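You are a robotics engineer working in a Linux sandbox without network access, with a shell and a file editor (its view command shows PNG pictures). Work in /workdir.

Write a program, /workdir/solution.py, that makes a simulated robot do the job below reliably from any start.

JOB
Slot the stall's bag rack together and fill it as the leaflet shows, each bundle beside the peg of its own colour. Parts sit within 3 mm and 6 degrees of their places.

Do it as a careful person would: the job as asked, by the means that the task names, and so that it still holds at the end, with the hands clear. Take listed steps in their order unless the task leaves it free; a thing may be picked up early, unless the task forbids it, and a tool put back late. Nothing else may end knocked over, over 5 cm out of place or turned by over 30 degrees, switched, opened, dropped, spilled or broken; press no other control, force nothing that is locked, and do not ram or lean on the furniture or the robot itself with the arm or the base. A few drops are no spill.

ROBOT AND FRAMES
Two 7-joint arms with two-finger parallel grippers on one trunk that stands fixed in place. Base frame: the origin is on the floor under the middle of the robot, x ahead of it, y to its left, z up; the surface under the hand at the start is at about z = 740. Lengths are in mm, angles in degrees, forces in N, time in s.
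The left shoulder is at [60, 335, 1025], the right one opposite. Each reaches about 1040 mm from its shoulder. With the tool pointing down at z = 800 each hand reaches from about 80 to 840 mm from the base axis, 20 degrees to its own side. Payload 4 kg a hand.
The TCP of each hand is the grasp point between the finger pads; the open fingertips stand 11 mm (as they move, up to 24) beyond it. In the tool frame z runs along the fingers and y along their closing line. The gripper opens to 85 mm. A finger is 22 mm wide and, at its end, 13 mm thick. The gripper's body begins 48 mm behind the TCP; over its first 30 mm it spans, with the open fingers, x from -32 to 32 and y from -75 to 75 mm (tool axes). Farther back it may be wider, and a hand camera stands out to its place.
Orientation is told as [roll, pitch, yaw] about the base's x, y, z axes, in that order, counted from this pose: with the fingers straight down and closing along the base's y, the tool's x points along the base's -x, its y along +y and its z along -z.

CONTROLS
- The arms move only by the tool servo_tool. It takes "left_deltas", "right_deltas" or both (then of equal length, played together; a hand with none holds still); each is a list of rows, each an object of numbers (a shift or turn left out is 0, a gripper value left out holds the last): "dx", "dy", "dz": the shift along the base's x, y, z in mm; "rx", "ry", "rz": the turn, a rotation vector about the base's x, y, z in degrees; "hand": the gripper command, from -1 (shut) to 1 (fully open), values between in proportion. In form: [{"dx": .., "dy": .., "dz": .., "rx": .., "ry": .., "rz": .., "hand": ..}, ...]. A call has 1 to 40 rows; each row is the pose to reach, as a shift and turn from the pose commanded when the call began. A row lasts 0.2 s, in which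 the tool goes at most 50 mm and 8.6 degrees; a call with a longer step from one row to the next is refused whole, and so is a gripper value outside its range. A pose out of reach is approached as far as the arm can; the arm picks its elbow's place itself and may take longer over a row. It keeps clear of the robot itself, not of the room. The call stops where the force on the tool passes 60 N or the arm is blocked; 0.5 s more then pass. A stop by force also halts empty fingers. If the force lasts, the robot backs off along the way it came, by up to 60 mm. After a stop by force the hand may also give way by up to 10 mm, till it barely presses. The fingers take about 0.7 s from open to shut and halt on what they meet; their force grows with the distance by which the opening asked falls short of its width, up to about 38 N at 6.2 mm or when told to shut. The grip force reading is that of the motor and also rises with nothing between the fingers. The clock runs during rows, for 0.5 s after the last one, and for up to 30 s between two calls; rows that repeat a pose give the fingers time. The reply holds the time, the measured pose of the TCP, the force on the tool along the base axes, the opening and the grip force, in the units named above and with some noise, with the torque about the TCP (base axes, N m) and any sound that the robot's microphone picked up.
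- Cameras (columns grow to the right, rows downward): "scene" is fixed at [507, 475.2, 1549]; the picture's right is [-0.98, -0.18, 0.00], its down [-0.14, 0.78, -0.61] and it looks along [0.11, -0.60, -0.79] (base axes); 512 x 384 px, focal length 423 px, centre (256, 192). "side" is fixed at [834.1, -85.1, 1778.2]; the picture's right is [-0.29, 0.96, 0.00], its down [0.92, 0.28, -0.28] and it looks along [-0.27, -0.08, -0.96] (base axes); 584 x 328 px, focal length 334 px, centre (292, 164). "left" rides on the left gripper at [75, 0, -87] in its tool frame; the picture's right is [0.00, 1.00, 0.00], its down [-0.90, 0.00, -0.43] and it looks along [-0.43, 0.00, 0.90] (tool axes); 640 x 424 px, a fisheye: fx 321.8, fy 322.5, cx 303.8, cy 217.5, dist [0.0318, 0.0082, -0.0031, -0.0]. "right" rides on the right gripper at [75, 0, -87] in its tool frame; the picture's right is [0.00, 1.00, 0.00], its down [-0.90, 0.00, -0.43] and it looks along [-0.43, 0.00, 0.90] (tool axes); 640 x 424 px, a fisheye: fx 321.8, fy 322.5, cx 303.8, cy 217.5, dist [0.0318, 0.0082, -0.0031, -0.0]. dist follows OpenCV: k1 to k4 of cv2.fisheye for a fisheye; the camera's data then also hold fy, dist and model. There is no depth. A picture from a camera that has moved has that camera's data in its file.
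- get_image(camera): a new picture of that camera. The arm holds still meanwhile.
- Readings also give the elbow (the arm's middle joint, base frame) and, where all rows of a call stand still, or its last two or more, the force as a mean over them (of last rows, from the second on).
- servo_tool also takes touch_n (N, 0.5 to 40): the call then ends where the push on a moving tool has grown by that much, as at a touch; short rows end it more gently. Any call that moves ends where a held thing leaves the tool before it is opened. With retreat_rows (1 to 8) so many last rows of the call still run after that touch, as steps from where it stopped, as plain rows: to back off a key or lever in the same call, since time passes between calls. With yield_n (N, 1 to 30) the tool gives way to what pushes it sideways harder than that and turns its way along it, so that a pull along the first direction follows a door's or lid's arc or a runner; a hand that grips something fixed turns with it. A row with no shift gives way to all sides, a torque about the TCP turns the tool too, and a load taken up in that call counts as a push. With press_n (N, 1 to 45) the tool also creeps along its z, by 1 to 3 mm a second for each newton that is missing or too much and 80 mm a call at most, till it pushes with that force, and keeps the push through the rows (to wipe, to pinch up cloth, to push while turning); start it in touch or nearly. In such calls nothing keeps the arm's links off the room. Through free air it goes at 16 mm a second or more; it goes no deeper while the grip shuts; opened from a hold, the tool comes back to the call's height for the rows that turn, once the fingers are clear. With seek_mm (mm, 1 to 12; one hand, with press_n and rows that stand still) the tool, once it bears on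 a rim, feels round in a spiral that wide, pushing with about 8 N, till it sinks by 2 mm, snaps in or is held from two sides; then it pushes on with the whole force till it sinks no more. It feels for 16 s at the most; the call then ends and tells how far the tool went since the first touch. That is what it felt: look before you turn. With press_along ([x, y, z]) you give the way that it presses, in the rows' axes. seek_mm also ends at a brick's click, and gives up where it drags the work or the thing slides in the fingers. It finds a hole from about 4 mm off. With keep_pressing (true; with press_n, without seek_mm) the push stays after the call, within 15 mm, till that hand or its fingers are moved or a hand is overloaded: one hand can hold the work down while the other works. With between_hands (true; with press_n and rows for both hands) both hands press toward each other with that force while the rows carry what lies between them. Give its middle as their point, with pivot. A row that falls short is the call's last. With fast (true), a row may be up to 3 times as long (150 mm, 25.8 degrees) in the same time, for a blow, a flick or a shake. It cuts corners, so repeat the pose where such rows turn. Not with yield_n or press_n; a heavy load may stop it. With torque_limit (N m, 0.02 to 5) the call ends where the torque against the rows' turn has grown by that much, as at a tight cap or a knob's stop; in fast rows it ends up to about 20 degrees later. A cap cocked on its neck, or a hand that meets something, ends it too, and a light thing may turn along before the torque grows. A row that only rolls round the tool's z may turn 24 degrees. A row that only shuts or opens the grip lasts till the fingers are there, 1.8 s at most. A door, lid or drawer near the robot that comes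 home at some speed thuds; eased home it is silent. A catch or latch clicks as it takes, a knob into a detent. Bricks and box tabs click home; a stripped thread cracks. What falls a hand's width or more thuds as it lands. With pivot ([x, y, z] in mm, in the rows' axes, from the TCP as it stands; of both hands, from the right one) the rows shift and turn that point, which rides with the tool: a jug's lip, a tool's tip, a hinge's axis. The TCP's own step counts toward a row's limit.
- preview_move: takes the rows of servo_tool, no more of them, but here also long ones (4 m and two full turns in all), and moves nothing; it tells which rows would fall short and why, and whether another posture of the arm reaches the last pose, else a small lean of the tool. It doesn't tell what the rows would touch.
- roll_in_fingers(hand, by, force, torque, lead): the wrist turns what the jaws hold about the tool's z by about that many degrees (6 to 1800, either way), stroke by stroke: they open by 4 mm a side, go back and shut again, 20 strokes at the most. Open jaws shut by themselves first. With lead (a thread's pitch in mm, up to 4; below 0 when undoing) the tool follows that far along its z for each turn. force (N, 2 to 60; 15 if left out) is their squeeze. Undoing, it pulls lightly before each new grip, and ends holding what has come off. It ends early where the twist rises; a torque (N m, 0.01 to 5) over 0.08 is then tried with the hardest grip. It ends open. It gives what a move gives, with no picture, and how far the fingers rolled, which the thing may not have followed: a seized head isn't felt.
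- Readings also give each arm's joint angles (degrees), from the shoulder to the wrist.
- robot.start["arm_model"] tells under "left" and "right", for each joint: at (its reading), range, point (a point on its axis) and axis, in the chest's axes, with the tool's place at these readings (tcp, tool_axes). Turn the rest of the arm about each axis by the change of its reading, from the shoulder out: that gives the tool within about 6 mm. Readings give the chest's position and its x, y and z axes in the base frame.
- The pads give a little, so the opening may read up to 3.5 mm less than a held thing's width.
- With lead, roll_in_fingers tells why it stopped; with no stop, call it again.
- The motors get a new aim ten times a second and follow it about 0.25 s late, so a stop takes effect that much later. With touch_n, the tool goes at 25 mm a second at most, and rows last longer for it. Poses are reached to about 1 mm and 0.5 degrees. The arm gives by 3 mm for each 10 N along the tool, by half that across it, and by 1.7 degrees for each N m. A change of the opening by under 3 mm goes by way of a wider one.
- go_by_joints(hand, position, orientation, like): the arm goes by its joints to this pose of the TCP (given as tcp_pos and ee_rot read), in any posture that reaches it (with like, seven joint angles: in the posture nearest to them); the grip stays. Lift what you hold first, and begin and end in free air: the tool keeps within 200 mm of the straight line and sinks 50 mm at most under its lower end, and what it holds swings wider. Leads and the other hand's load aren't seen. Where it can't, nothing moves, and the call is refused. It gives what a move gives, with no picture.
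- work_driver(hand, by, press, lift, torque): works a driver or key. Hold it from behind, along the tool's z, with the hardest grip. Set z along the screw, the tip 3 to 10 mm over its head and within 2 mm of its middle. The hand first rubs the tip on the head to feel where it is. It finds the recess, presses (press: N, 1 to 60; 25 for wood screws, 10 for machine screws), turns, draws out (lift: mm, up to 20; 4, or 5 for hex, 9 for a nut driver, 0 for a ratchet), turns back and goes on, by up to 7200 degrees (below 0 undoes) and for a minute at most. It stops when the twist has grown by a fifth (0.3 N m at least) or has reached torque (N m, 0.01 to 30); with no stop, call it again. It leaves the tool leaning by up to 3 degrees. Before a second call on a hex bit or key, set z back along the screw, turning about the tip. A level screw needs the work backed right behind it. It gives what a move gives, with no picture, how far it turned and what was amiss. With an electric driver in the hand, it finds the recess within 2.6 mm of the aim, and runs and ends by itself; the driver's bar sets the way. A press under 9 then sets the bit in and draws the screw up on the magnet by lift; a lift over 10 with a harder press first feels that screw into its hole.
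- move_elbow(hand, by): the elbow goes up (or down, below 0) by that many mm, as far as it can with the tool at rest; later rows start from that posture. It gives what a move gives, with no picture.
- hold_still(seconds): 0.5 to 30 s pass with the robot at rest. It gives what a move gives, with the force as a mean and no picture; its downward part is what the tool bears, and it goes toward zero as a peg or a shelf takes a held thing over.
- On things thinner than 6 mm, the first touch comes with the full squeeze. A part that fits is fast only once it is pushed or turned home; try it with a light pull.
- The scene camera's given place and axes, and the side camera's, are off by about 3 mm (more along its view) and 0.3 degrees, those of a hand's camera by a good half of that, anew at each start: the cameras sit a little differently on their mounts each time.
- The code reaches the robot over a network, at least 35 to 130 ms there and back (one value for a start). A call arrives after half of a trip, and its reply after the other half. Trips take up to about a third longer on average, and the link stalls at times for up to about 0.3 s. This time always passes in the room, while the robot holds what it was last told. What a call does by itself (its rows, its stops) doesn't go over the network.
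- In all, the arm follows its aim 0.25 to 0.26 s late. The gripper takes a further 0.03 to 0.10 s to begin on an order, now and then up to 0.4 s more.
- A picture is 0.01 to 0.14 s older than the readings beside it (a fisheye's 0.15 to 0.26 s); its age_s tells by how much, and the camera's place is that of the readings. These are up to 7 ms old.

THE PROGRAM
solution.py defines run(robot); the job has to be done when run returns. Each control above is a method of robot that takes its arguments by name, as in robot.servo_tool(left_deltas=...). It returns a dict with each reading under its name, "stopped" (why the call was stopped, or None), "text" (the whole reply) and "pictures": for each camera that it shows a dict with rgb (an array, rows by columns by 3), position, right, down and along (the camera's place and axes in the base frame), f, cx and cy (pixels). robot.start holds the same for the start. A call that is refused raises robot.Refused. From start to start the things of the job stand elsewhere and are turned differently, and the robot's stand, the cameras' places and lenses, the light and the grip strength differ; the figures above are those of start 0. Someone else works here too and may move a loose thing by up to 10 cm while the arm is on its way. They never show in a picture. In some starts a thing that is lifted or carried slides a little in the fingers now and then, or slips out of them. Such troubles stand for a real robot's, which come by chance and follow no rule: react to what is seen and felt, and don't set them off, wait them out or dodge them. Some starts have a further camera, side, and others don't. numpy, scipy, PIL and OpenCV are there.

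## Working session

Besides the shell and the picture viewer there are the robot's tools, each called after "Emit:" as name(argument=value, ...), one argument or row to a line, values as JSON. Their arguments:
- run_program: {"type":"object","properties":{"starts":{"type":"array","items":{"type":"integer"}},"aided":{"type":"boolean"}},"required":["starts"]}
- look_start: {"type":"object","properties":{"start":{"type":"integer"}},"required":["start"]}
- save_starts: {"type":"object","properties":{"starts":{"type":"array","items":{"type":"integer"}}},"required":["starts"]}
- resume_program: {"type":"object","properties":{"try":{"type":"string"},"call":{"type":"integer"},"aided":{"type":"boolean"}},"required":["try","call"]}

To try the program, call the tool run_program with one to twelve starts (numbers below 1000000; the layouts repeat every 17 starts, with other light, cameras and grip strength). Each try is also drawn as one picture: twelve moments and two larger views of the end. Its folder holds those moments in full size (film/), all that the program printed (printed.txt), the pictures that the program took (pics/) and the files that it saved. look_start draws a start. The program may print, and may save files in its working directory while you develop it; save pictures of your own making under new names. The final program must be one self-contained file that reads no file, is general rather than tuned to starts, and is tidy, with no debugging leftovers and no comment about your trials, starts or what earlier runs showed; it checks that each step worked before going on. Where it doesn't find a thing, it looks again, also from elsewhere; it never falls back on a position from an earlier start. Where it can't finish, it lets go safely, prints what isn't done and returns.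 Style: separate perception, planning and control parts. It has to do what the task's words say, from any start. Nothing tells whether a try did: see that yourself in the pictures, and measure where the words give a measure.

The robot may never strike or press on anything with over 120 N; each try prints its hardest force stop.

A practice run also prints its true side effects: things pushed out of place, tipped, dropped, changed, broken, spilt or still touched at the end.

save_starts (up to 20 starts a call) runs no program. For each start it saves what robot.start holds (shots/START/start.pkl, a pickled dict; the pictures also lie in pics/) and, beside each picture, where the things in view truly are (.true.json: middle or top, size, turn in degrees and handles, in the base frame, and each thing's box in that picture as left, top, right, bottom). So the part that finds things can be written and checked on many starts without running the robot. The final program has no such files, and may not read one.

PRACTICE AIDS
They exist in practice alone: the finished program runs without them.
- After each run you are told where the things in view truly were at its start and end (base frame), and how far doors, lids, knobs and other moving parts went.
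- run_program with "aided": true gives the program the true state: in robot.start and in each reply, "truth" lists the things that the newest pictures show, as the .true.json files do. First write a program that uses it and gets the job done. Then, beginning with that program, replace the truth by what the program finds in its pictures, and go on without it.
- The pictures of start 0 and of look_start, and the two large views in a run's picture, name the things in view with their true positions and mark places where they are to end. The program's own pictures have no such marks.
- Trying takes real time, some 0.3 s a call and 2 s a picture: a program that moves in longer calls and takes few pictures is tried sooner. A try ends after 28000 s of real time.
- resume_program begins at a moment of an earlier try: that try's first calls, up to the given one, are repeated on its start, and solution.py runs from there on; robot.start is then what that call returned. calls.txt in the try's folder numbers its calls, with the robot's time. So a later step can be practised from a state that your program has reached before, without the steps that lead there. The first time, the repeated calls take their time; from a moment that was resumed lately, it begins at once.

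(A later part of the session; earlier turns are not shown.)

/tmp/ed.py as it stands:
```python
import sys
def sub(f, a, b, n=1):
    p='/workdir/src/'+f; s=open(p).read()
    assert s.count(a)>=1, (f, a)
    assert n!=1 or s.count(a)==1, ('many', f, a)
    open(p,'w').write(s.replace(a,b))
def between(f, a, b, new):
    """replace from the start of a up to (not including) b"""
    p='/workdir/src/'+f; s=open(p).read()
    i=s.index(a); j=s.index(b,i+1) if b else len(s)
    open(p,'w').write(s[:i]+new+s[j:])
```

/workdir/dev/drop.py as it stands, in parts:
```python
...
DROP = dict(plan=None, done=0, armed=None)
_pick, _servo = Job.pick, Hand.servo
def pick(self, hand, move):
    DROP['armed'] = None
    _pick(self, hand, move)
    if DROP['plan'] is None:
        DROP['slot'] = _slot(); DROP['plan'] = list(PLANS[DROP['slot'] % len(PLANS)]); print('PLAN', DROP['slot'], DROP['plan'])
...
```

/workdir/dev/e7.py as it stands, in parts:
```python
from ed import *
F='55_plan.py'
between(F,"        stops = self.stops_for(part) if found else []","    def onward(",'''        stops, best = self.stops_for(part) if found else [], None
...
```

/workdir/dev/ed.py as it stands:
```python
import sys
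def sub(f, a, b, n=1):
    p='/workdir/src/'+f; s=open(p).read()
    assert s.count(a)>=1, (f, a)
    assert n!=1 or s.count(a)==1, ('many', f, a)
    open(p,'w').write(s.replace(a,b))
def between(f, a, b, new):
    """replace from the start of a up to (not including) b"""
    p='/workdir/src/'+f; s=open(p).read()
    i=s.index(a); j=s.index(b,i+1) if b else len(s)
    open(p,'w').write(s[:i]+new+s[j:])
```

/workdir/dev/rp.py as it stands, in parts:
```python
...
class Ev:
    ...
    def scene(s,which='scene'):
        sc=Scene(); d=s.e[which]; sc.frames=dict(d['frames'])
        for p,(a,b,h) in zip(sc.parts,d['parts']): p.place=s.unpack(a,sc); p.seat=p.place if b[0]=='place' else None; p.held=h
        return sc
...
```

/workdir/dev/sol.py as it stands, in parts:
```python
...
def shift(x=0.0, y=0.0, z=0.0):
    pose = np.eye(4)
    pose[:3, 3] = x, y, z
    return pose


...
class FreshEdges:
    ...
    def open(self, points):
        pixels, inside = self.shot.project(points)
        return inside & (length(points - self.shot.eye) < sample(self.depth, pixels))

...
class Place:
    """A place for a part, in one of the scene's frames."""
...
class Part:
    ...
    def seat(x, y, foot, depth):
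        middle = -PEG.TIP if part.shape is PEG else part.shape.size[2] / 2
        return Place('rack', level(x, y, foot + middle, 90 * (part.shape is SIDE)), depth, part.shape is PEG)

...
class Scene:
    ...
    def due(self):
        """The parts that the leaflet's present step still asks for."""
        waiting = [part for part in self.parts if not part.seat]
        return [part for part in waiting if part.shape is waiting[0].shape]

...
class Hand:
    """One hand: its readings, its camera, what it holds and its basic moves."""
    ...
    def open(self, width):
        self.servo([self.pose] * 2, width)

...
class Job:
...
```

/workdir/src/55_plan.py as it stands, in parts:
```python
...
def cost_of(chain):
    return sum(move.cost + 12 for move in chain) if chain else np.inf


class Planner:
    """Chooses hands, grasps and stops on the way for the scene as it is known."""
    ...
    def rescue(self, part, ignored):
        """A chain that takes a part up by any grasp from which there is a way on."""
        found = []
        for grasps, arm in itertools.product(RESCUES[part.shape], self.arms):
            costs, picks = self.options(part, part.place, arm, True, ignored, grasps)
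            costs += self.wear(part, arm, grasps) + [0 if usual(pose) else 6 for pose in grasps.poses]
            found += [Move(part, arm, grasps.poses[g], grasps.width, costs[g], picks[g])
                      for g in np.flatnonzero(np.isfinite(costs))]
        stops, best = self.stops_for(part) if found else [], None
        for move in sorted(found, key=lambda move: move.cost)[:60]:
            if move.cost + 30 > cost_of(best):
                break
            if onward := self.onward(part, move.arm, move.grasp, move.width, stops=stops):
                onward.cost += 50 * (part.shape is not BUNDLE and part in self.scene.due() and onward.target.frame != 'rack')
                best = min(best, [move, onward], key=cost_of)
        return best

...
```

```bash
cd /workdir/dev; cat > e8.py <<'E'
from ed import *
sub('55_plan.py',"            if move.cost + 30 > cost_of(best):","            if best and best[1].cost < 45 and move.cost > best[0].cost + 3:")
E
PYTHONPATH=. python3 e8.py; cat > plan1.py <<'E'
PLANS = [[('side', 0, .1), ('side', 1, .5), ('wall', 0, .3), ('wall', 1, .6)],
         [('side', 0, .55), ('wall', 0, .1), ('wall', 1, .5), ('wall', 2, .8)],
         [('side', 0, .8), ('side', 1, .35), ('wall', 0, .45), ('wall', 2, .7)],
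         [('side', 0, .4), ('wall', 0, .6), ('wall', 1, .95), ('wall', 2, .3)],
         [('side', 1, .7), ('wall', 0, .8), ('wall', 3, .5), ('post', 0, .4), ('post', 1, .7)]]
def debug_hook(self):
    for p in self.scene.parts:
        if not p.place and not p.held:
            print('GIVEN UP', p); p.place = p.seat = Place('table', shift(2000, 2000 + 200 * self.scene.parts.index(p), 800))
Job.debug_hook = debug_hook
_next = Planner.next_move
def next_move(self):
    sc = self.scene
    if DROP['plan'] is not None and not DROP['plan'] and not DROP['armed'] and not any(p.place and p.place.awry and not p.seat for p in sc.parts): raise RuntimeError('STOP')
    for _ in range(3):
        move = _next(self)
        if move: return move
        for p in sc.due():
            if p.place and p.place.awry: print('NO RESCUE', p); p.seat = p.place
Planner.next_move = next_move
Job.MOST_SETBACKS = 12
_fast = Scene.fast
Scene.fast = lambda self, name: [p for p in _fast(self, name) if name == 'bar' or p.seat.frame == 'rack']
E
python3 - <<'E'
s=open('drop.py').read()
s=s.replace("""_pick, _servo = Job.pick, Hand.servo
def pick(self, hand, move):
    DROP['armed'] = None
    _pick(self, hand, move)
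""","""_pick, _servo = Job.pick, Hand.servo
def pick(self, hand, move):
    DROP['armed'] = None
    _pick(self, hand, move)
""")
open('drop.py','w').write(s)
E
cat d.sh; cd ..; python3 dev/build.py dev/wrap.py dev/drop.py dev/plan1.py; rm -rf /tmp/slots; python3 -c "import solution"; cd dev; cat v1.py | head -30
```

```text
#!/bin/bash
# d.sh run from to  : compact debug lines
sed -e 's/array(//g; s/\])/]/g; s/  */ /g; s/\[ /[/g; s/ \]/]/g; s/\. /.0 /g; s/ ,/,/g; s/-0\.0/0/g; s/\b0\.0/0/g; s/the commanded pose.*//' /workdir/runs/$1*/dbg.txt | awk -F'[][]' -v a=${2:-0} -v b=${3:-99999} '$2>=a && $2<=b' | cut -c1-${W:-170}
"""first survey regression"""
from k6 import *
import builtins
ALL=' '.join(f.split('/')[-2] for f in sorted(glob.glob('/workdir/runs/01[015-9]*/events.pkl')))
def first_survey(run):
    for ev in events(run):
        if any(a[0]=='list' and len(a[1])>=10 for a in ev.e['args']):
            _,_,args=ev.load(); return ev,[a for a in args if isinstance(a,list)][0]
def errors(sc,ts):
    out=[]
    for t in ts:
        shp=next((SHAPES[k] for k,v in NAMES.items() if v in t['name']),None)
        if shp:
            ps=[apply(sc.pose(p.place),[0,0,-7*(shp is PEG)]) for p in sc.all(shp) if p.place and (shp not in (PEG,BUNDLE) or p.colour in t['name'])]
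            e=min([length(p-t['centre']) for p in ps],default=99); out.append((round(float(e),1),t['name']))
    return sorted(out)[::-1]
if __name__=='__main__':
  for run in (sys.argv[1] if len(sys.argv)>1 else ALL).split():
    ev,shots=first_survey(run); t0=time.time(); sol.print=lambda *a:None
    sc=Scene(); ob=Observer(sc)
    if hasattr(ob,'look_over'): ob.find_rack(shots); ob.look_over(shots)
    else: ob.find_rack(shots); ob.find_missing(shots)
    ts=tr(ev.log,0) or truth(int(run.split('start')[1])%17); e=errors(sc,ts)
    ps=[place_of(sc.pose(p.place)) for p in sc.all(POST) if p.place]
    print(run,[str(p) for p in sc.parts if not p.place],e[:2],'mean %.1f'%np.mean([x[0] for x in e]),'posts in bar',[fmt(apply(inv(sc.frames['bar']),p)[:2]) for p in ps],round(time.time()-t0))
```

```bash
cd /workdir/dev; export OMP_NUM_THREADS=1; ALL=$(ls -d ../runs/01[015-9]*/ | xargs -n1 basename); A=$(echo $ALL | cut -d' ' -f1-11); B=$(echo $ALL | cut -d' ' -f12-); (python3 v1.py "$A" > /tmp/a.txt 2>&1 &); python3 v1.py "$B" | cut -c1-190; sleep 20; cut -c1-190 /tmp/a.txt
```

```text
011_start25 [] [(2.3, 'stall sign'), (1.4, 'sign post')] mean 1.1 posts in bar ['[78.0 -0.0]', '[130.0 0.0]'] 19
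011_start26 [] [(3.6, 'green bag bundle'), (1.7, 'orange bag bundle')] mean 1.1 posts in bar ['[78.0 0.0]', '[130.0 0.0]'] 22
011_start27 [] [(2.4, 'stall sign'), (2.3, 'sign post')] mean 1.8 posts in bar ['[78.0 0.0]', '[130.0 -0.0]'] 18
011_start28 [] [(1.6, 'purple bag bundle'), (1.4, 'stall sign')] mean 0.9 posts in bar ['[78.0 0.0]', '[130.0 0.0]'] 19
011_start31 [] [(2.3, 'purple bag bundle'), (2.0, 'green bag bundle')] mean 1.3 posts in bar ['[78.0 -0.0]', '[130.0 -0.0]'] 18
011_start32 [] [(3.8, 'cross wall'), (3.1, 'stall sign')] mean 1.4 posts in bar ['[78.0 0.0]', '[130.0 0.0]'] 21
011_start33 [] [(4.4, 'purple marker peg'), (2.8, 'sign post')] mean 1.9 posts in bar ['[78.0 0.0]', '[130.0 -0.0]'] 19
015_start34 [] [(2.6, 'stall sign'), (2.1, 'purple bag bundle')] mean 1.3 posts in bar ['[78.0 0.0]', '[130.0 0.0]'] 20
015_start36 [] [(2.6, 'stall sign'), (1.8, 'sign post')] mean 1.3 posts in bar ['[78.0 0.0]', '[130.0 0.0]'] 19
015_start37 [] [(2.7, 'sign post'), (2.6, 'sign post')] mean 1.4 posts in bar ['[78.0 0.0]', '[130.0 0.0]'] 19
015_start38 [] [(2.7, 'sign post'), (2.6, 'sign post')] mean 1.3 posts in bar ['[78.0 0.0]', '[130.0 0.0]'] 21
015_start39 [] [(1.9, 'stall sign'), (1.2, 'cross wall')] mean 0.9 posts in bar ['[78.0 -0.0]', '[130.0 -0.0]'] 20
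015_start44 [] [(3.1, 'stall sign'), (2.4, 'cross wall')] mean 1.4 posts in bar ['[78.0 0.0]', '[130.0 0.0]'] 20
015_start47 [] [(2.4, 'cross wall'), (2.3, 'cross wall')] mean 1.6 posts in bar ['[78.0 0.0]', '[130.0 0.0]'] 19
010_start0 [] [(2.2, 'sign post'), (2.1, 'sign post')] mean 1.3 posts in bar ['[78.0 -0.0]', '[130.0 -0.0]'] 20
010_start12 [] [(2.9, 'cross wall'), (2.0, 'cross wall')] mean 1.2 posts in bar ['[78.0 -0.0]', '[130.0 -0.0]'] 18
010_start13 [] [(2.8, 'stall sign'), (1.8, 'slotted side')] mean 1.2 posts in bar ['[78.0 0.0]', '[130.0 0.0]'] 19
010_start2 [] [(2.6, 'stall sign'), (1.9, 'slotted side')] mean 1.3 posts in bar ['[78.0 0.0]', '[130.0 0.0]'] 19
010_start3 [] [(2.8, 'cross wall'), (2.6, 'stall sign')] mean 1.6 posts in bar ['[78.0 0.0]', '[130.0 0.0]'] 20
010_start5 [] [(2.1, 'cross wall'), (1.9, 'stall sign')] mean 1.2 posts in bar ['[78.0 0.0]', '[130.0 0.0]'] 22
011_start18 [] [(2.5, 'cross wall'), (2.5, 'cross wall')] mean 1.7 posts in bar ['[78.0 -0.0]', '[130.0 -0.0]'] 18
Traceback (most recent call last):
  File "/workdir/dev/v1.py", line 19, in <module>
    ev,shots=first_survey(run); t0=time.time(); sol.print=lambda *a:None
             ~~~~~~~~~~~~^^^^^
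  File "/workdir/dev/v1.py", line 6, in first_survey
    for ev in events(run):
              ~~~~~~^^^^^
  File "/workdir/dev/rp.py", line 103, in events
    log=rawlog(run)
  File "/workdir/dev/rp.py", line 71, in rawlog
    def rawlog(run): return pickle.load(open(sorted(glob.glob(f'/workdir/runs/{run}*/log.pkl'))[-1],'rb'))
                                             ~~~~~~~~~~~~~~~~~~~~~~~~~~~~~~~~~~~~~~~~~~~~~~~~~~^^^^
IndexError: list index out of range
```

Emit:
run_program(
  starts=[51,53,54,56,40],
  aided=true,
)

```text
start 51: the program ran to its end; ended at 1047 s after 427 calls; force stops 0; side effects: none; picture: runs/016_start51/film.png
truly, at the start (base frame, mm): rack base middle [581.0, -138.0, 751.0], turned -90.0 degrees; cross wall middle [460.0, 125.0, 778.0], turned -90.0 degrees; cross wall middle [500.0, 125.0, 778.0], turned -90.0 degrees; cross wall middle [540.0, 125.0, 778.0], turned -90.0 degrees; cross wall middle [580.0, 125.0, 778.0], turned -90.0 degrees; cross wall middle [620.0, 125.0, 778.0], turned -90.0 degrees; slotted side middle [660.0, 125.0, 780.0], turned -90.0 degrees; slotted side middle [700.0, 125.0, 780.0], turned -90.0 degrees; stall sign middle [742.0, 125.0, 781.0], turned -90.0 degrees; sign post middle [671.0, -320.0, 816.0], turned -90.0 degrees; sign post middle [723.0, -320.0, 816.0], turned -90.0 degrees; orange bag bundle middle [604.0, -501.0, 791.0], turned -93.0 degrees; orange marker peg middle [515.0, -320.0, 763.0], turned -90.0 degrees; purple bag bundle middle [460.0, -493.0, 791.0], turned -70.0 degrees; purple marker peg middle [619.0, -320.0, 763.0], turned -90.0 degrees; green bag bundle middle [764.0, -421.0, 791.0], turned -26.0 degrees
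truly, at the end (base frame, mm): rack base middle [579.0, -143.0, 751.0], turned -92.0 degrees; cross wall middle [567.0, -127.0, 794.0], turned -91.0 degrees; cross wall middle [614.0, -128.0, 794.0], turned 89.0 degrees; cross wall middle [662.0, -130.0, 794.0], turned -91.0 degrees; cross wall middle [578.0, 125.0, 778.0], turned -90.0 degrees; cross wall middle [618.0, 125.0, 778.0], turned -90.0 degrees; slotted side middle [693.0, 7.0, 765.0], turned -75.0 degrees; slotted side middle [565.0, -215.0, 782.0], turned -2.0 degrees; stall sign middle [742.0, 125.0, 781.0], turned -90.0 degrees; sign post middle [671.0, -320.0, 816.0], turned -90.0 degrees; sign post middle [723.0, -320.0, 816.0], turned -90.0 degrees; orange bag bundle middle [604.0, -501.0, 791.0], turned -93.0 degrees; orange marker peg middle [515.0, -320.0, 763.0], turned -90.0 degrees; purple bag bundle middle [460.0, -493.0, 791.0], turned -70.0 degrees; purple marker peg middle [619.0, -320.0, 763.0], turned -90.0 degrees; green bag bundle middle [764.0, -421.0, 791.0], turned -26.0 degrees
PLAN 3 [('side', 0, 0.4), ('wall', 0, 0.6), ('wall', 1, 0.95), ('wall', 2, 0.3)]
DROPPED side row 8
LOST side width 0.0 at [622. -79. 921.]
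Setback: the side slipped out
FOUND side (array([665.,  11., 792.]), array([-0.19, -0.9 , -0.39]), 'table', True, 60)
Setback: the side is not where it was
FOUND side (array([689.,  11., 764.]), array([-0.  , -1.  ,  0.03]), 'table', True, 3)
NO RESCUE side
DROPPED wall row 18
LOST wall width 0.0 at [623. -35. 922.]
Setback: the wall slipped out
FOUND wall (array([598., -54., 768.]), array([-0.04, -1.  , -0.01]), 'table', True, 7)
Setback: the wall is not where it was put
FOUND wall (array([ 663., -131.,  794.]), array([0., 0., 1.]), 'rack', False, 54)
DROPPED wall row 6
LOST wall width 0.0 at [ 618. -106.  935.]
Setback: the wall slipped out
FOUND wall (array([ 626., -149.,  809.]), array([ 0.31, -0.86,  0.4 ]), 'table', True, 64)
DROPPED wall row 3
LOST wall width 0.2 at [507.  37. 870.]
Setback: the wall slipped out
FOUND wall (array([493.,  93., 764.]), array([ 0.  ,  1.  , -0.02]), 'table', True, 0)
CRASH Traceback (most recent call last):
  File "solution.py", line 2549, in run
    _run(rec)
    ~~~~^^^^^
  File "solution.py", line 2485, in run
    Job(robot).do()
    ~~~~~~~~~~~~~^^
  File "solution.py", line 2466, in do
    move = self.next_move(regrip=bool(setback) and not isinstance(setback, Lost))
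  File "solution.py", line 2449, in next_move
    return self.planner.next_move()
           ~~~~~~~~~~~~~~~~~~~~~~^^
  File "solution.py", line 2623, in next_move
    if DROP['plan'] is not None and not DROP['plan'] and not DROP['armed'] and not any(p.place and p.place.awry and not p.seat for p in sc.parts): raise RuntimeError('STOP')
                                                                                                                                                   ^^^^^^^^^^^^^^^^^^^^^^^^^^
RuntimeError: STOP

real 1243 cpu 288 calls 428
rss 508

start 53: the program ran to its end; ended at 1256 s after 534 calls; force stops 0; side effects: none; picture: runs/016_start53/film.png
truly, at the start (base frame, mm): rack base middle [477.0, -128.0, 751.0], turned -90.0 degrees; cross wall middle [360.0, 125.0, 778.0], turned -90.0 degrees; cross wall middle [400.0, 125.0, 778.0], turned -90.0 degrees; cross wall middle [440.0, 125.0, 778.0], turned -90.0 degrees; cross wall middle [480.0, 125.0, 778.0], turned -90.0 degrees; cross wall middle [520.0, 125.0, 778.0], turned -90.0 degrees; slotted side middle [560.0, 125.0, 780.0], turned -90.0 degrees; slotted side middle [600.0, 125.0, 780.0], turned -90.0 degrees; stall sign middle [642.0, 125.0, 781.0], turned -90.0 degrees; sign post middle [571.0, -320.0, 816.0], turned -90.0 degrees; sign post middle [623.0, -320.0, 816.0], turned -90.0 degrees; orange bag bundle middle [551.0, -462.0, 791.0], turned -90.0 degrees; orange marker peg middle [443.0, -427.0, 757.0], turned -77.0 degrees; purple bag bundle middle [377.0, -504.0, 791.0], turned 86.0 degrees; purple marker peg middle [519.0, -320.0, 763.0], turned -90.0 degrees; green bag bundle middle [665.0, -452.0, 791.0], turned 126.0 degrees
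truly, at the end (base frame, mm): rack base middle [476.0, -129.0, 751.0], turned -90.0 degrees; cross wall middle [559.0, -113.0, 794.0], turned 90.0 degrees; cross wall middle [415.0, -115.0, 794.0], turned 90.0 degrees; cross wall middle [463.0, -114.0, 794.0], turned -90.0 degrees; cross wall middle [511.0, -114.0, 794.0], turned -90.0 degrees; cross wall middle [451.0, 18.0, 760.0], turned 0.0 degrees; slotted side middle [464.0, -203.0, 782.0], turned 1.0 degrees; slotted side middle [463.0, -26.0, 782.0], turned 1.0 degrees; stall sign middle [642.0, 125.0, 781.0], turned -90.0 degrees; sign post middle [571.0, -320.0, 816.0], turned -90.0 degrees; sign post middle [623.0, -320.0, 816.0], turned -90.0 degrees; orange bag bundle middle [551.0, -462.0, 791.0], turned -90.0 degrees; orange marker peg middle [443.0, -427.0, 757.0], turned -77.0 degrees; purple bag bundle middle [377.0, -504.0, 791.0], turned 86.0 degrees; purple marker peg middle [519.0, -320.0, 763.0], turned -90.0 degrees; green bag bundle middle [665.0, -452.0, 791.0], turned 126.0 degrees
FOUND orange peg None
PLAN 1 [('side', 0, 0.55), ('wall', 0, 0.1), ('wall', 1, 0.5), ('wall', 2, 0.8)]
DROPPED side row 11
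LOST side width 0.0 at [ 501. -143.  919.]
Setback: the side slipped out
FOUND side (array([477., -92., 765.]), array([-0., -1.,  0.]), 'table', True, 1)
FOUND orange peg (array([ 444., -427.,  764.]), array([0., 0., 1.]), 'table', False, 0)
DROPPED wall row 1
LOST wall width 0.0 at [411. 131. 915.]
Setback: the wall slipped out
FOUND wall (array([399., 126., 778.]), array([ 0., -0.,  1.]), 'stand', False, 15)
DROPPED wall row 16
LOST wall width 0.0 at [514.  -7. 933.]
Setback: the wall slipped out
FOUND wall (array([454.,   5., 767.]), array([ 0.  , -0.57,  0.82]), 'table', True, 70)
DROPPED wall row 9
LOST wall width 0.4 at [ 464. -134.  936.]
Setback: the wall slipped out
FOUND wall (array([464., -59., 815.]), array([0.21, 0.  , 0.98]), 'table', True, 54)
FOUND wall (array([453.,  17., 759.]), array([ 0.  , -0.81,  0.59]), 'table', True, 70)
Setback: the wall does not go in
OFF wall [-3.9  0.5  0.6 -0.2  0.2  0.1]
Setback: the wall does not sit right
NO RESCUE wall
CRASH Traceback (most recent call last):
  File "solution.py", line 2549, in run
    _run(rec)
    ~~~~^^^^^
  File "solution.py", line 2485, in run
    Job(robot).do()
    ~~~~~~~~~~~~~^^
  File "solution.py", line 2466, in do
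    move = self.next_move(regrip=bool(setback) and not isinstance(setback, Lost))
  File "solution.py", line 2449, in next_move
    return self.planner.next_move()
           ~~~~~~~~~~~~~~~~~~~~~~^^
  File "solution.py", line 2623, in next_move
    if DROP['plan'] is not None and not DROP['plan'] and not DROP['armed'] and not any(p.place and p.place.awry and not p.seat for p in sc.parts): raise RuntimeError('STOP')
                                                                                                                                                   ^^^^^^^^^^^^^^^^^^^^^^^^^^
RuntimeError: STOP

real 1673 cpu 267 calls 535
rss 500

start 54: the program ran to its end; ended at 228 s after 102 calls; force stops 0; side effects: cr side1 is still touched; picture: runs/016_start54/film.png
truly, at the start (base frame, mm): rack base middle [533.0, 59.0, 751.0], turned -94.0 degrees; cross wall middle [410.0, 325.0, 778.0], turned -90.0 degrees; cross wall middle [450.0, 325.0, 778.0], turned -90.0 degrees; cross wall middle [490.0, 325.0, 778.0], turned -90.0 degrees; cross wall middle [530.0, 325.0, 778.0], turned -90.0 degrees; cross wall middle [570.0, 325.0, 778.0], turned -90.0 degrees; slotted side middle [610.0, 325.0, 780.0], turned -90.0 degrees; slotted side middle [650.0, 325.0, 780.0], turned -90.0 degrees; stall sign middle [692.0, 325.0, 781.0], turned -90.0 degrees; sign post middle [621.0, -120.0, 816.0], turned -90.0 degrees; sign post middle [673.0, -120.0, 816.0], turned -90.0 degrees; orange bag bundle middle [610.0, -249.0, 791.0], turned 36.0 degrees; orange marker peg middle [465.0, -120.0, 763.0], turned -90.0 degrees; purple bag bundle middle [423.0, -255.0, 791.0], turned -90.0 degrees; purple marker peg middle [569.0, -120.0, 763.0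], turned -90.0 degrees; green bag bundle middle [784.0, -231.0, 791.0], turned -91.0 degrees
truly, at the end (base frame, mm): rack base middle [533.0, 59.0, 751.0], turned -94.0 degrees; cross wall middle [410.0, 325.0, 778.0], turned -90.0 degrees; cross wall middle [450.0, 325.0, 778.0], turned -90.0 degrees; cross wall middle [490.0, 325.0, 778.0], turned -90.0 degrees; cross wall middle [530.0, 325.0, 778.0], turned -90.0 degrees; cross wall middle [570.0, 325.0, 778.0], turned -90.0 degrees; slotted side middle [627.0, 344.0, 787.0], turned -90.0 degrees; slotted side middle [650.0, 324.0, 895.0], turned -90.0 degrees; stall sign middle [692.0, 325.0, 781.0], turned -90.0 degrees; sign post middle [621.0, -120.0, 816.0], turned -90.0 degrees; sign post middle [673.0, -120.0, 816.0], turned -90.0 degrees; orange bag bundle middle [610.0, -249.0, 791.0], turned 36.0 degrees; orange marker peg middle [465.0, -120.0, 763.0], turned -90.0 degrees; purple bag bundle middle [423.0, -255.0, 791.0], turned -90.0 degrees; purple marker peg middle [569.0, -120.0, 763.0], turned -90.0 degrees; green bag bundle middle [784.0, -231.0, 791.0], turned -91.0 degrees
PLAN 0 [('side', 0, 0.1), ('side', 1, 0.5), ('wall', 0, 0.3), ('wall', 1, 0.6)]
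DROPPED side row 2
LOST side width 0.4 at [600. 332. 919.]
Setback: the side slipped out
FOUND side (array([631., 342., 785.]), array([-0.  ,  0.64,  0.77]), 'table', True, 56)
Setback: no clear way for the left hand
Setback: no clear way for the left hand
Setback: no clear way for the left hand
Setback: no clear way for the left hand
Setback: no clear way for the left hand
Setback: no clear way for the left hand
Setback: no clear way for the left hand
Setback: no clear way for the left hand
Setback: no clear way for the left hand
Setback: no clear way for the left hand
Setback: no clear way for the left hand
Setback: no clear way for the left hand
Not done: ['side', 'side', 'wall', 'wall', 'wall', 'wall', 'wall', 'red peg', 'green peg', 'purple peg', 'orange peg', 'post', 'post', 'sign', 'red bundle', 'green bundle', 'purple bundle', 'orange bundle']
real 281 cpu 66 calls 103
rss 454

start 56: the program ran to its end; ended at 516 s after 213 calls; force stops 0; side effects: cr side1 is still touched; picture: runs/016_start56/film.png
truly, at the start (base frame, mm): rack base middle [425.0, 19.0, 751.0], turned -90.0 degrees; cross wall middle [310.0, 275.0, 778.0], turned -90.0 degrees; cross wall middle [350.0, 275.0, 778.0], turned -90.0 degrees; cross wall middle [390.0, 275.0, 778.0], turned -90.0 degrees; cross wall middle [430.0, 275.0, 778.0], turned -90.0 degrees; cross wall middle [470.0, 275.0, 778.0], turned -90.0 degrees; slotted side middle [510.0, 275.0, 780.0], turned -90.0 degrees; slotted side middle [550.0, 275.0, 780.0], turned -90.0 degrees; stall sign middle [592.0, 275.0, 781.0], turned -90.0 degrees; sign post middle [521.0, -170.0, 816.0], turned -90.0 degrees; sign post middle [573.0, -170.0, 816.0], turned -90.0 degrees; orange bag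 bundle middle [478.0, -344.0, 791.0], turned -72.0 degrees; orange marker peg middle [380.0, -139.0, 757.0], turned 114.0 degrees; purple bag bundle middle [300.0, -316.0, 791.0], turned -79.0 degrees; purple marker peg middle [469.0, -170.0, 763.0], turned -90.0 degrees; green bag bundle middle [644.0, -294.0, 791.0], turned -40.0 degrees
truly, at the end (base frame, mm): rack base middle [423.0, 19.0, 751.0], turned -91.0 degrees; cross wall middle [310.0, 276.0, 778.0], turned -90.0 degrees; cross wall middle [348.0, 275.0, 778.0], turned -90.0 degrees; cross wall middle [390.0, 275.0, 778.0], turned -90.0 degrees; cross wall middle [430.0, 275.0, 778.0], turned -90.0 degrees; cross wall middle [468.0, 275.0, 778.0], turned -90.0 degrees; slotted side middle [408.0, -54.0, 782.0], turned 179.0 degrees; slotted side middle [361.0, 435.0, 1011.0], turned 20.0 degrees; stall sign middle [592.0, 275.0, 781.0], turned -90.0 degrees; sign post middle [521.0, -170.0, 816.0], turned -90.0 degrees; sign post middle [573.0, -170.0, 816.0], turned -90.0 degrees; orange bag bundle middle [478.0, -344.0, 791.0], turned -72.0 degrees; orange marker peg middle [380.0, -139.0, 757.0], turned 114.0 degrees; purple bag bundle middle [300.0, -316.0, 791.0], turned -79.0 degrees; purple marker peg middle [469.0, -170.0, 763.0], turned -90.0 degrees; green bag bundle middle [644.0, -294.0, 791.0], turned -40.0 degrees
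PLAN 4 [('side', 1, 0.7), ('wall', 0, 0.8), ('wall', 3, 0.5), ('post', 0, 0.4), ('post', 1, 0.7)]
LOST side width 0.3 at [549. 251. 845.]
Setback: the side slipped out
FOUND side (array([551., 273., 779.]), array([0., 0., 1.]), 'stand', False, 16)
DROPPED side row 14
LOST side width 0.0 at [387. 122. 919.]
Setback: the side slipped out
FOUND side (array([421., 146., 785.]), array([ 0.01, -0.71,  0.71]), 'table', True, 52)
LOST side width 0.1 at [512. 184. 977.]
Setback: the side slipped out
FOUND side (array([433., 129., 764.]), array([ 0.  , -1.  ,  0.01]), 'table', True, 1)
Setback: the side could not be handed over
Setback: no clear way for the left hand
Setback: no clear way for the left hand
Setback: no clear way for the left hand
Setback: no clear way for the left hand
Setback: no clear way for the left hand
Setback: no clear way for the left hand
Setback: no clear way for the left hand
Setback: no clear way for the left hand
Setback: no clear way for the left hand
Not done: no clear way for the right hand
real 618 cpu 157 calls 214
rss 474

start 40: the program ran to its end; ended at 1453 s after 652 calls; force stops 0; side effects: none; picture: runs/016_start40/film.png
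truly, at the start (base frame, mm): rack base middle [620.0, -88.0, 751.0], turned -90.0 degrees; cross wall middle [510.0, 175.0, 778.0], turned -90.0 degrees; cross wall middle [550.0, 175.0, 778.0], turned -90.0 degrees; cross wall middle [590.0, 175.0, 778.0], turned -90.0 degrees; cross wall middle [630.0, 175.0, 778.0], turned -90.0 degrees; cross wall middle [670.0, 175.0, 778.0], turned -90.0 degrees; slotted side middle [710.0, 175.0, 780.0], turned -90.0 degrees; slotted side middle [750.0, 175.0, 780.0], turned -90.0 degrees; stall sign middle [792.0, 175.0, 781.0], turned -90.0 degrees; sign post middle [721.0, -270.0, 816.0], turned -90.0 degrees; sign post middle [773.0, -270.0, 816.0], turned -90.0 degrees; orange bag bundle middle [705.0, -397.0, 791.0], turned -94.0 degrees; orange marker peg middle [565.0, -270.0, 763.0], turned -90.0 degrees; purple bag bundle middle [527.0, -395.0, 791.0], turned 104.0 degrees; purple marker peg middle [670.0, -232.0, 749.0], turned 1.0 degrees; green bag bundle middle [836.0, -359.0, 791.0], turned -165.0 degrees
truly, at the end (base frame, mm): rack base middle [620.0, -88.0, 751.0], turned -90.0 degrees; cross wall middle [655.0, -73.0, 794.0], turned 90.0 degrees; cross wall middle [703.0, -73.0, 794.0], turned -90.0 degrees; cross wall middle [609.0, 152.0, 783.0], turned -90.0 degrees; cross wall middle [633.0, 175.0, 778.0], turned -90.0 degrees; cross wall middle [607.0, -74.0, 794.0], turned 90.0 degrees; slotted side middle [607.0, 15.0, 782.0], turned 0.0 degrees; slotted side middle [607.0, -162.0, 782.0], turned 0.0 degrees; stall sign middle [792.0, 175.0, 781.0], turned -90.0 degrees; sign post middle [721.0, -270.0, 816.0], turned -90.0 degrees; sign post middle [773.0, -270.0, 816.0], turned -90.0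 degrees; orange bag bundle middle [705.0, -397.0, 791.0], turned -94.0 degrees; orange marker peg middle [565.0, -270.0, 763.0], turned -90.0 degrees; purple bag bundle middle [527.0, -395.0, 791.0], turned 104.0 degrees; purple marker peg middle [682.0, 53.0, 757.0], turned 84.0 degrees; green bag bundle middle [836.0, -359.0, 791.0], turned -165.0 degrees
PLAN 2 [('side', 0, 0.8), ('side', 1, 0.35), ('wall', 0, 0.45), ('wall', 2, 0.7)]
LOST purple peg width 0.0 at [636. -67. 836.]
Setback: the purple peg slipped out
LOST side width 0.1 at [710. 176. 958.]
Setback: the side slipped out
FOUND side (array([711., 175., 779.]), array([-0., -0.,  1.]), 'stand', False, 16)
DROPPED wall row 5
LOST wall width 0.2 at [663.  -8. 929.]
Setback: the wall slipped out
FOUND wall (array([588.,   3., 742.]), array([ 0.  , -1.  ,  0.05]), 'table', True, 70)
Setback: the wall could not be lifted
DROPPED wall row 22
LOST wall width 0.0 at [624.   0. 936.]
Setback: the wall slipped out
FOUND wall (array([604.,  21., 824.]), array([-0.07,  1.  , -0.06]), 'table', True, 14)
FOUND purple peg (array([677.,  53., 759.]), array([-0.85,  0.  ,  0.53]), 'table', False, 0)
Setback: the fingers met something on their way to the wall
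Setback: the fingers met something on their way to the wall
Setback: the fingers met something on their way to the wall
Setback: the fingers met something on their way to the wall
Setback: the fingers met something on their way to the wall
Setback: the fingers met something on their way to the wall
Setback: the fingers met something on their way to the wall
Setback: the wall could not be lifted
Not done: ['wall', 'wall', 'red peg', 'green peg', 'purple peg', 'orange peg', 'post', 'post', 'sign', 'red bundle', 'green bundle', 'purple bundle', 'orange bundle']
real 1642 cpu 302 calls 653
rss 502
```

```bash
cd /workdir/dev; W=210 ./d.sh 016_start56 | grep -v -E "register|in hand|change|short" | sed -n 1,200p | awk '/DROPPED/{f=1} f' | grep -v "confirm" | uniq | head -60
```

```text
[99] DROPPED side row 14
[99] LOST side width 0 at [387.0 122.0 919.]
[99] Setback: the side slipped out
[103] servo left [-4.8 2.4 -4.0 0.2 -0.2 0.3] [-0.9 -0.7 0.7] 
[123] missing ['side'] ['table', 'rack', 'leaflet', 'bar', 'stand']
[123] fallen (62, 0.76, [421, 146, 785], 45) (12, 0.56, [421, 146, 785], 135) (7, 0.34, [421, 138, 793], 77) (3, 0.31, [421, 137, 805], 93)
[136] fallen (138, 0.74, [421, 146, 785], 45) (30, 0.55, [421, 146, 785], 135) (7, 0.34, [421, 138, 804], 89) (1, 0.32, [422, 201, 788], 119)
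[136] FOUND side ([421., 146., 785.], [01, -0.71, 0.71], 'table', True, 52)
[136] MOVE side left pick None pad [75.0 0 22.] [-0.4 0 -0.9] 10 t 321.5
[141] sounded [0.8 -1.0 4.5 -0.2 0.1 -0.2] 0.6
[143] width 6.1
[144] servo left [1.0 -1.2 0.9 0.2 0 -0.] [-0.3 0.7 0.2] stopped in row 15 (left hand): the held thing left the tool; 
[146] LOST side width 0.1 at [512.0 184.0 977.]
[146] Setback: the side slipped out
[169] missing ['side'] ['table', 'rack', 'leaflet', 'bar', 'stand']
[169] fallen (154, 0.82, [433, 128, 764], 88) (36, 0.55, [433, 128, 763], 91) (24, 0.42, [433, 132, 768], 89) (8, 0.43, [438, 62, 779], 116)
[182] fallen (416, 0.82, [433, 129, 764], 90) (110, 0.54, [433, 129, 764], 90) (70, 0.47, [433, 128, 766], 95) (22, 0.33, [434, 127, 771], 74)
[182] FOUND side ([433., 129., 764.], [0, -1.0, 01], 'table', True, 1)
[182] MOVE side left pick None pad [76.0 0 0.] [0 1.0 0.] 18 t 446.9
[187] sounded [-0.7 -0.5 6.6 -0.1 0.1 -0.2] 5.0
[189] width 68.2
[194] examine side 0 (0.8, 128, [0.2, -0.3, 1.4, 0.9, 1.0, 0.7]) (0.49, 148, [0.4, 0.9, -1.4, 1.4, -0.8, -0.3])
[194] MOVE side right pick offer ('rack', [-88.0, 0, 20.0], 0) pad [-24.0 0 8.] [0 0 -1.] 30 t 487.0
[201] servo right [-164.5 -107.4 -8.4 0.6 -60.7 -50.6] [0.1 -0.2 0.3] 
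[201] taken 30.7 [14.7 -110.9 294.3 0.6 -60.7 -50.6] [0.1 -0.2 0.3]
[203] servo right [-184.2 -106.7 1.7 0.6 -60.9 -50.7] [0.2 -0.4 0.6] 
[203] Setback: the side could not be handed over
[204] examine side 0 (0.82, 39, [0.2, 0.2, -0.8, -0.8, -0.6, -0.5]) (0.73, 37, [0.2, -0.4, 0.1, 1.0, 0.1, 0.6])
[204] MOVE side right pick offer ('rack', [-88.0, 0, 20.0], 0) pad [24.0 0 8.] [0 0 -1.] 32 t 509.1
[204] Setback: no clear way for the left hand
[205] examine side 0 (0.82, 39, [0, 0.3, -0.4, -0.7, -0.3, -0.1]) (0.77, 35, [-0.1, -0.5, 0, 0.3, 0, 0.2])
[205] MOVE side right pick offer ('rack', [-88.0, 0, 20.0], 0) pad [-23.0 0 8.] [0.5 0 -0.9] 33 t 509.1
[205] Setback: no clear way for the left hand
[206] examine side 0 (0.87, 39, [0, 0.3, -0.2, -0.4, -0.1, -0.2]) (0.74, 35, [0, -0.4, 0, 0.3, 0, 0.2])
[206] MOVE side right pick offer ('rack', [-88.0, 0, 20.0], 0) pad [-1.0 0 8.] [-0.3 0 -0.9] 34 t 509.1
[206] Setback: no clear way for the left hand
[207] examine side 0 (0.87, 39, [0, 0.5, -0.1, -0.2, -0.1, -0.3]) (0.77, 35, [0, -0.4, 0, 0.2, 0, 0.2])
[207] MOVE side right pick offer ('rack', [-88.0, 0, 20.0], 0) pad [-24.0 0 8.] [0 0 -1.] 36 t 509.1
[207] Setback: no clear way for the left hand
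[208] examine side 0 (0.85, 39, [0, 0.3, 0, -0.1, 0, -0.2]) (0.74, 35, [0, -0.4, 0, 0.3, 0, 0.2])
[208] MOVE side right pick offer ('rack', [-88.0, 0, 20.0], 0) pad [23.0 0 8.] [-0.5 0 -0.9] 36 t 509.1
[208] Setback: no clear way for the left hand
[209] examine side 0 (0.87, 39, [0, 0.3, 0, 0.1, 0, -0.1]) (0.77, 35, [-0.1, -0.4, 0, 0.5, 0, 0.1])
[209] MOVE side right pick offer ('rack', [-88.0, 0, 20.0], 0) pad [1.0 0 8.] [0.5 0 -0.9] 36 t 509.1
[209] Setback: no clear way for the left hand
[210] examine side 0 (0.87, 39, [0, 0.2, 0, -0.1, 0, -0.1]) (0.77, 35, [0, -0.1, 0, 0.4, 0, 0.])
[210] MOVE side right pick offer ('rack', [-88.0, 0, 20.0], 0) pad [-25.0 0 8.] [-0.6 0 -0.8] 36 t 509.1
[210] Setback: no clear way for the left hand
[211] examine side 0 (0.87, 38, [0, 0.1, 0, 0.1, 0, -0.1]) (0.74, 35, [-0.1, -0.3, 0, 0.4, 0, 0.1])
[211] MOVE side right pick offer ('rack', [-88.0, 0, 20.0], 0) pad [24.0 0 8.] [0 0 -1.] 38 t 509.1
[211] Setback: no clear way for the left hand
[212] examine side 0 (0.85, 39, [-0., -0., 0., -0., 0., 0.]) (0.74, 35, [-0.1, -0.2, 0, 0.4, 0, 0.])
[212] MOVE side right pick offer ('rack', [-88.0, 0, 20.0], 0) pad [25.0 0 8.] [0.6 0 -0.8] 39 t 509.1
[212] Setback: no clear way for the left hand
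[213] Not done: no clear way for the right hand
[213] real 618 cpu 157 calls 214
```

```bash
cd /workdir/dev; W=210 ./d.sh 016_start51 | grep -v -E "register|in hand|change|short" | awk '/DROPPED/{f=1} f' | grep -v -E "confirm .*(peg|bundle|post|sign)" | grep -v -E "confirm wall \(0\.[789]" | head -75
```

```text
[35] DROPPED side row 8
[35] LOST side width 0 at [622.0 -79.0 921.]
[35] Setback: the side slipped out
[50] servo right [-0.8 -1.1 5.4 0 0 0.] [-0.7 -0.1 0.2] 
[59] confirm side (0.64, 569, [0.3, -0.9, 0.2, 1.7, 0.1, 0.8])
[59] confirm wall (0.54, 426, [-1.2, 0.4, 0.1, -5.0, -0.1, 0.1])
[59] confirm wall (0.68, 404, [-0.7, -2.5, 0.8, -0.3, 0, 0.5])
[59] missing ['side'] ['table', 'rack', 'leaflet', 'bar', 'stand']
[59] fallen (122, 0.79, [665, 11, 792], 113) (32, 0.54, [665, 11, 792], 67) (14, 0.46, [662, 12, 778], 88) (3, 0.37, [661, 13, 779], 92)
[70] fallen (259, 0.77, [665, 11, 792], 113) (192, 0.69, [664, 11, 789], 108) (61, 0.52, [665, 11, 792], 67) (45, 0.49, [664, 11, 789], 72)
[70] FOUND side ([665., 11., 792.], [-0.19, -0.9, -0.39], 'table', True, 60)
[70] MOVE side right pick ('rack', [88.0, 0, 20.0], 0) pad [-23.0 0 26.] [0.3 0 -0.9] 15 t 177.1
[72] confirm side (0.84, 143, [1.0, 0.1, 0, -0.3, 0, -0.1])
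[75] width 5.7
[88] home True [-0.4 0.4 -1.0 0.1 -0.1 -0.]
[93] verify side 0.75 229 [-0.5 0.5 -0.9 0.9 0 -0.]
[93] MOVE side left pick None pad [-73.0 3.0 -0.] [0.4 0.9 0.] 16 t 230.0
[95] confirm side None
[95] Setback: the side is not where it was
[119] missing ['side'] ['table', 'rack', 'leaflet', 'bar', 'stand']
[119] fallen (130, 0.76, [689, 11, 765], 91) (128, 0.8, [689, 11, 764], 88) (30, 0.53, [689, 11, 764], 92) (26, 0.51, [689, 10, 763], 92)
[127] fallen (280, 0.82, [689, 11, 764], 88) (63, 0.55, [689, 11, 763], 92) (5, 0.35, [557, -238, 762], 75) (1, 0.29, [754, 33, 764], 94)
[127] FOUND side ([689., 11., 764.], [0, -1.0, 03], 'table', True, 3)
[127] NO RESCUE side
[127] MOVE wall right pick ('rack', [0, 96.0, 32.0], 0) pad [-22.0 0 21.] [0 0 -1.] 9 t 310.0
[131] confirm wall (1.0, 87, [0, 0.2, 0, 0.5, 0, 0.1])
[134] width 5.8
[137] DROPPED wall row 18
[137] LOST wall width 0 at [623.0 -35.0 922.]
[137] Setback: the wall slipped out
[148] servo right [2.3 0.4 -4.8 -0.3 0.1 -0.2] [0.4 0.2 0.7] 
[161] missing ['wall'] ['table', 'rack', 'leaflet', 'bar', 'stand']
[161] fallen (134, 0.81, [598, -54, 768], 91) (75, 0.7, [598, -54, 768], 89) (37, 0.77, [621, -227, 741], 90) (33, 0.75, [621, -227, 741], 90)
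[174] fallen (363, 0.84, [598, -54, 768], 91) (363, 0.84, [598, -54, 768], 91) (209, 0.73, [598, -54, 768], 89) (207, 0.72, [598, -54, 768], 89)
[174] FOUND wall ([598., -54., 768.], [04, -1.0, 01], 'table', True, 7)
[174] MOVE wall left pick None pad [38.0 -2.0 0.] [0 1.0 -0.] 14 t 434.9
[180] sounded [-0.4 1.0 9.5 0.1 0 0.] 6.2
[182] width 64.2
[187] examine wall 0 (0.82, 111, [-0.5, 0, -0.5, 0.6, -0.4, 0.3]) (0.61, 121, [-0.3, 0, 0.5, 0.7, 0.4, -0.2])
[187] MOVE wall right pick offer ('rack', [0, 96.0, 32.0], 0) pad [22.0 0 6.] [-0.2 0 -1.] 28 t 483.1
[195] taken 5.9 [-1.2 -1.3 0.2 -0.1 0 0.] [0.8 1.2 1.5]
[209] servo right [-8.6 -4.1 0.4 -0.3 0 -0.4] [-0.7 0.4 5.7] 
[209] sought 0.8 [-4.7 -9.1 0.8]
[211] home True [1.4 -3.7 0.2 0.3 0.3 1.8]
[216] Setback: the wall is not where it was put
[240] missing ['wall'] ['table', 'rack', 'leaflet', 'bar', 'stand']
[240] fallen (75, 0.82, [658, -131, 795], 0) (50, 0.7, [658, -131, 794], 180) (17, 0.6, [561, -42, 765], 38) (16, 0.55, [560, -42, 765], 141)
[250] fallen (204, 0.85, [658, -131, 794], 0) (137, 0.74, [658, -131, 794], 180) (106, 0.69, [665, -131, 795], 12) (80, 0.63, [664, -131, 795], 168)
[250] verify wall 0.43 677 [0.4 -0.6 -0.2 1.0 -0.3 0.2]
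[250] FOUND wall ([663., -131., 794.], [0., 0., 1.], 'rack', False, 54)
[250] MOVE wall right pick ('rack', [0, 48.0, 32.0], 0) pad [-22.0 0 24.] [0 0 -1.] 10 t 622.3
[253] confirm wall (1.0, 87, [-0.9, -0.1, 0.1, 1.0, 0, 0.2])
[256] width 5.9
[260] DROPPED wall row 6
[260] LOST wall width 0 at [618.0 -106.0 935.]
[260] Setback: the wall slipped out
[265] servo left [5.1 0.2 -0.8 0.1 0.1 -0.2] [0.3 -0.2 0.1] 
[284] missing ['wall'] ['table', 'rack', 'leaflet', 'bar', 'stand']
[284] fallen (101, 0.84, [626, -149, 809], 66) (63, 0.72, [626, -149, 810], 114) (12, 0.48, [369, -311, 755], 56) (10, 0.46, [369, -309, 755], 124)
[294] fallen (289, 0.89, [626, -149, 809], 66) (171, 0.76, [626, -149, 809], 114) (21, 0.5, [623, -137, 781], 75) (17, 0.39, [621, -145, 824], 95)
[294] FOUND wall ([626., -149., 809.], [0.31, -0.86, 0.4], 'table', True, 64)
[294] MOVE wall right pick None pad [38.0 -2.0 0.] [0 1.0 -0.] 16 t 739.0
[299] sounded [-0.7 1.0 5.2 0 0.1 -0.2] 2.7
[301] width 64.1
[306] examine wall 2 (0.77, 111, [0, 3.6, 0.7, 0, 0.1, -0.]) (0.57, 113, [0.4, -2.0, -0.5, -2.7, -0.2, 0.2])
[306] MOVE wall left pick offer ('rack', [0, 48.0, 32.0], 0) pad [-22.0 0 6.] [0.2 0 -1.] 33 t 781.2
[313] taken 5.7 [0.7 0.6 -0.5 -0.2 0 0.] [0.4 0.4 -0.2]
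[331] home True [-0.7 2.2 -1.7 0.2 0.1 0.1]
[336] verify wall 0.91 128 [0.1 -0.3 0 0 -0.1 0.5]
[336] MOVE wall left pick ('rack', [0, 0, 32.0], 0) pad [-22.0 0 6.] [0.2 0 -1.] 7 t 841.1
[344] width 5.9
[349] DROPPED wall row 3
[349] LOST wall width 0.2 at [507.0 37.0 870.]
[349] Setback: the wall slipped out
[373] missing ['wall'] ['table', 'rack', 'leaflet', 'bar', 'stand']
```

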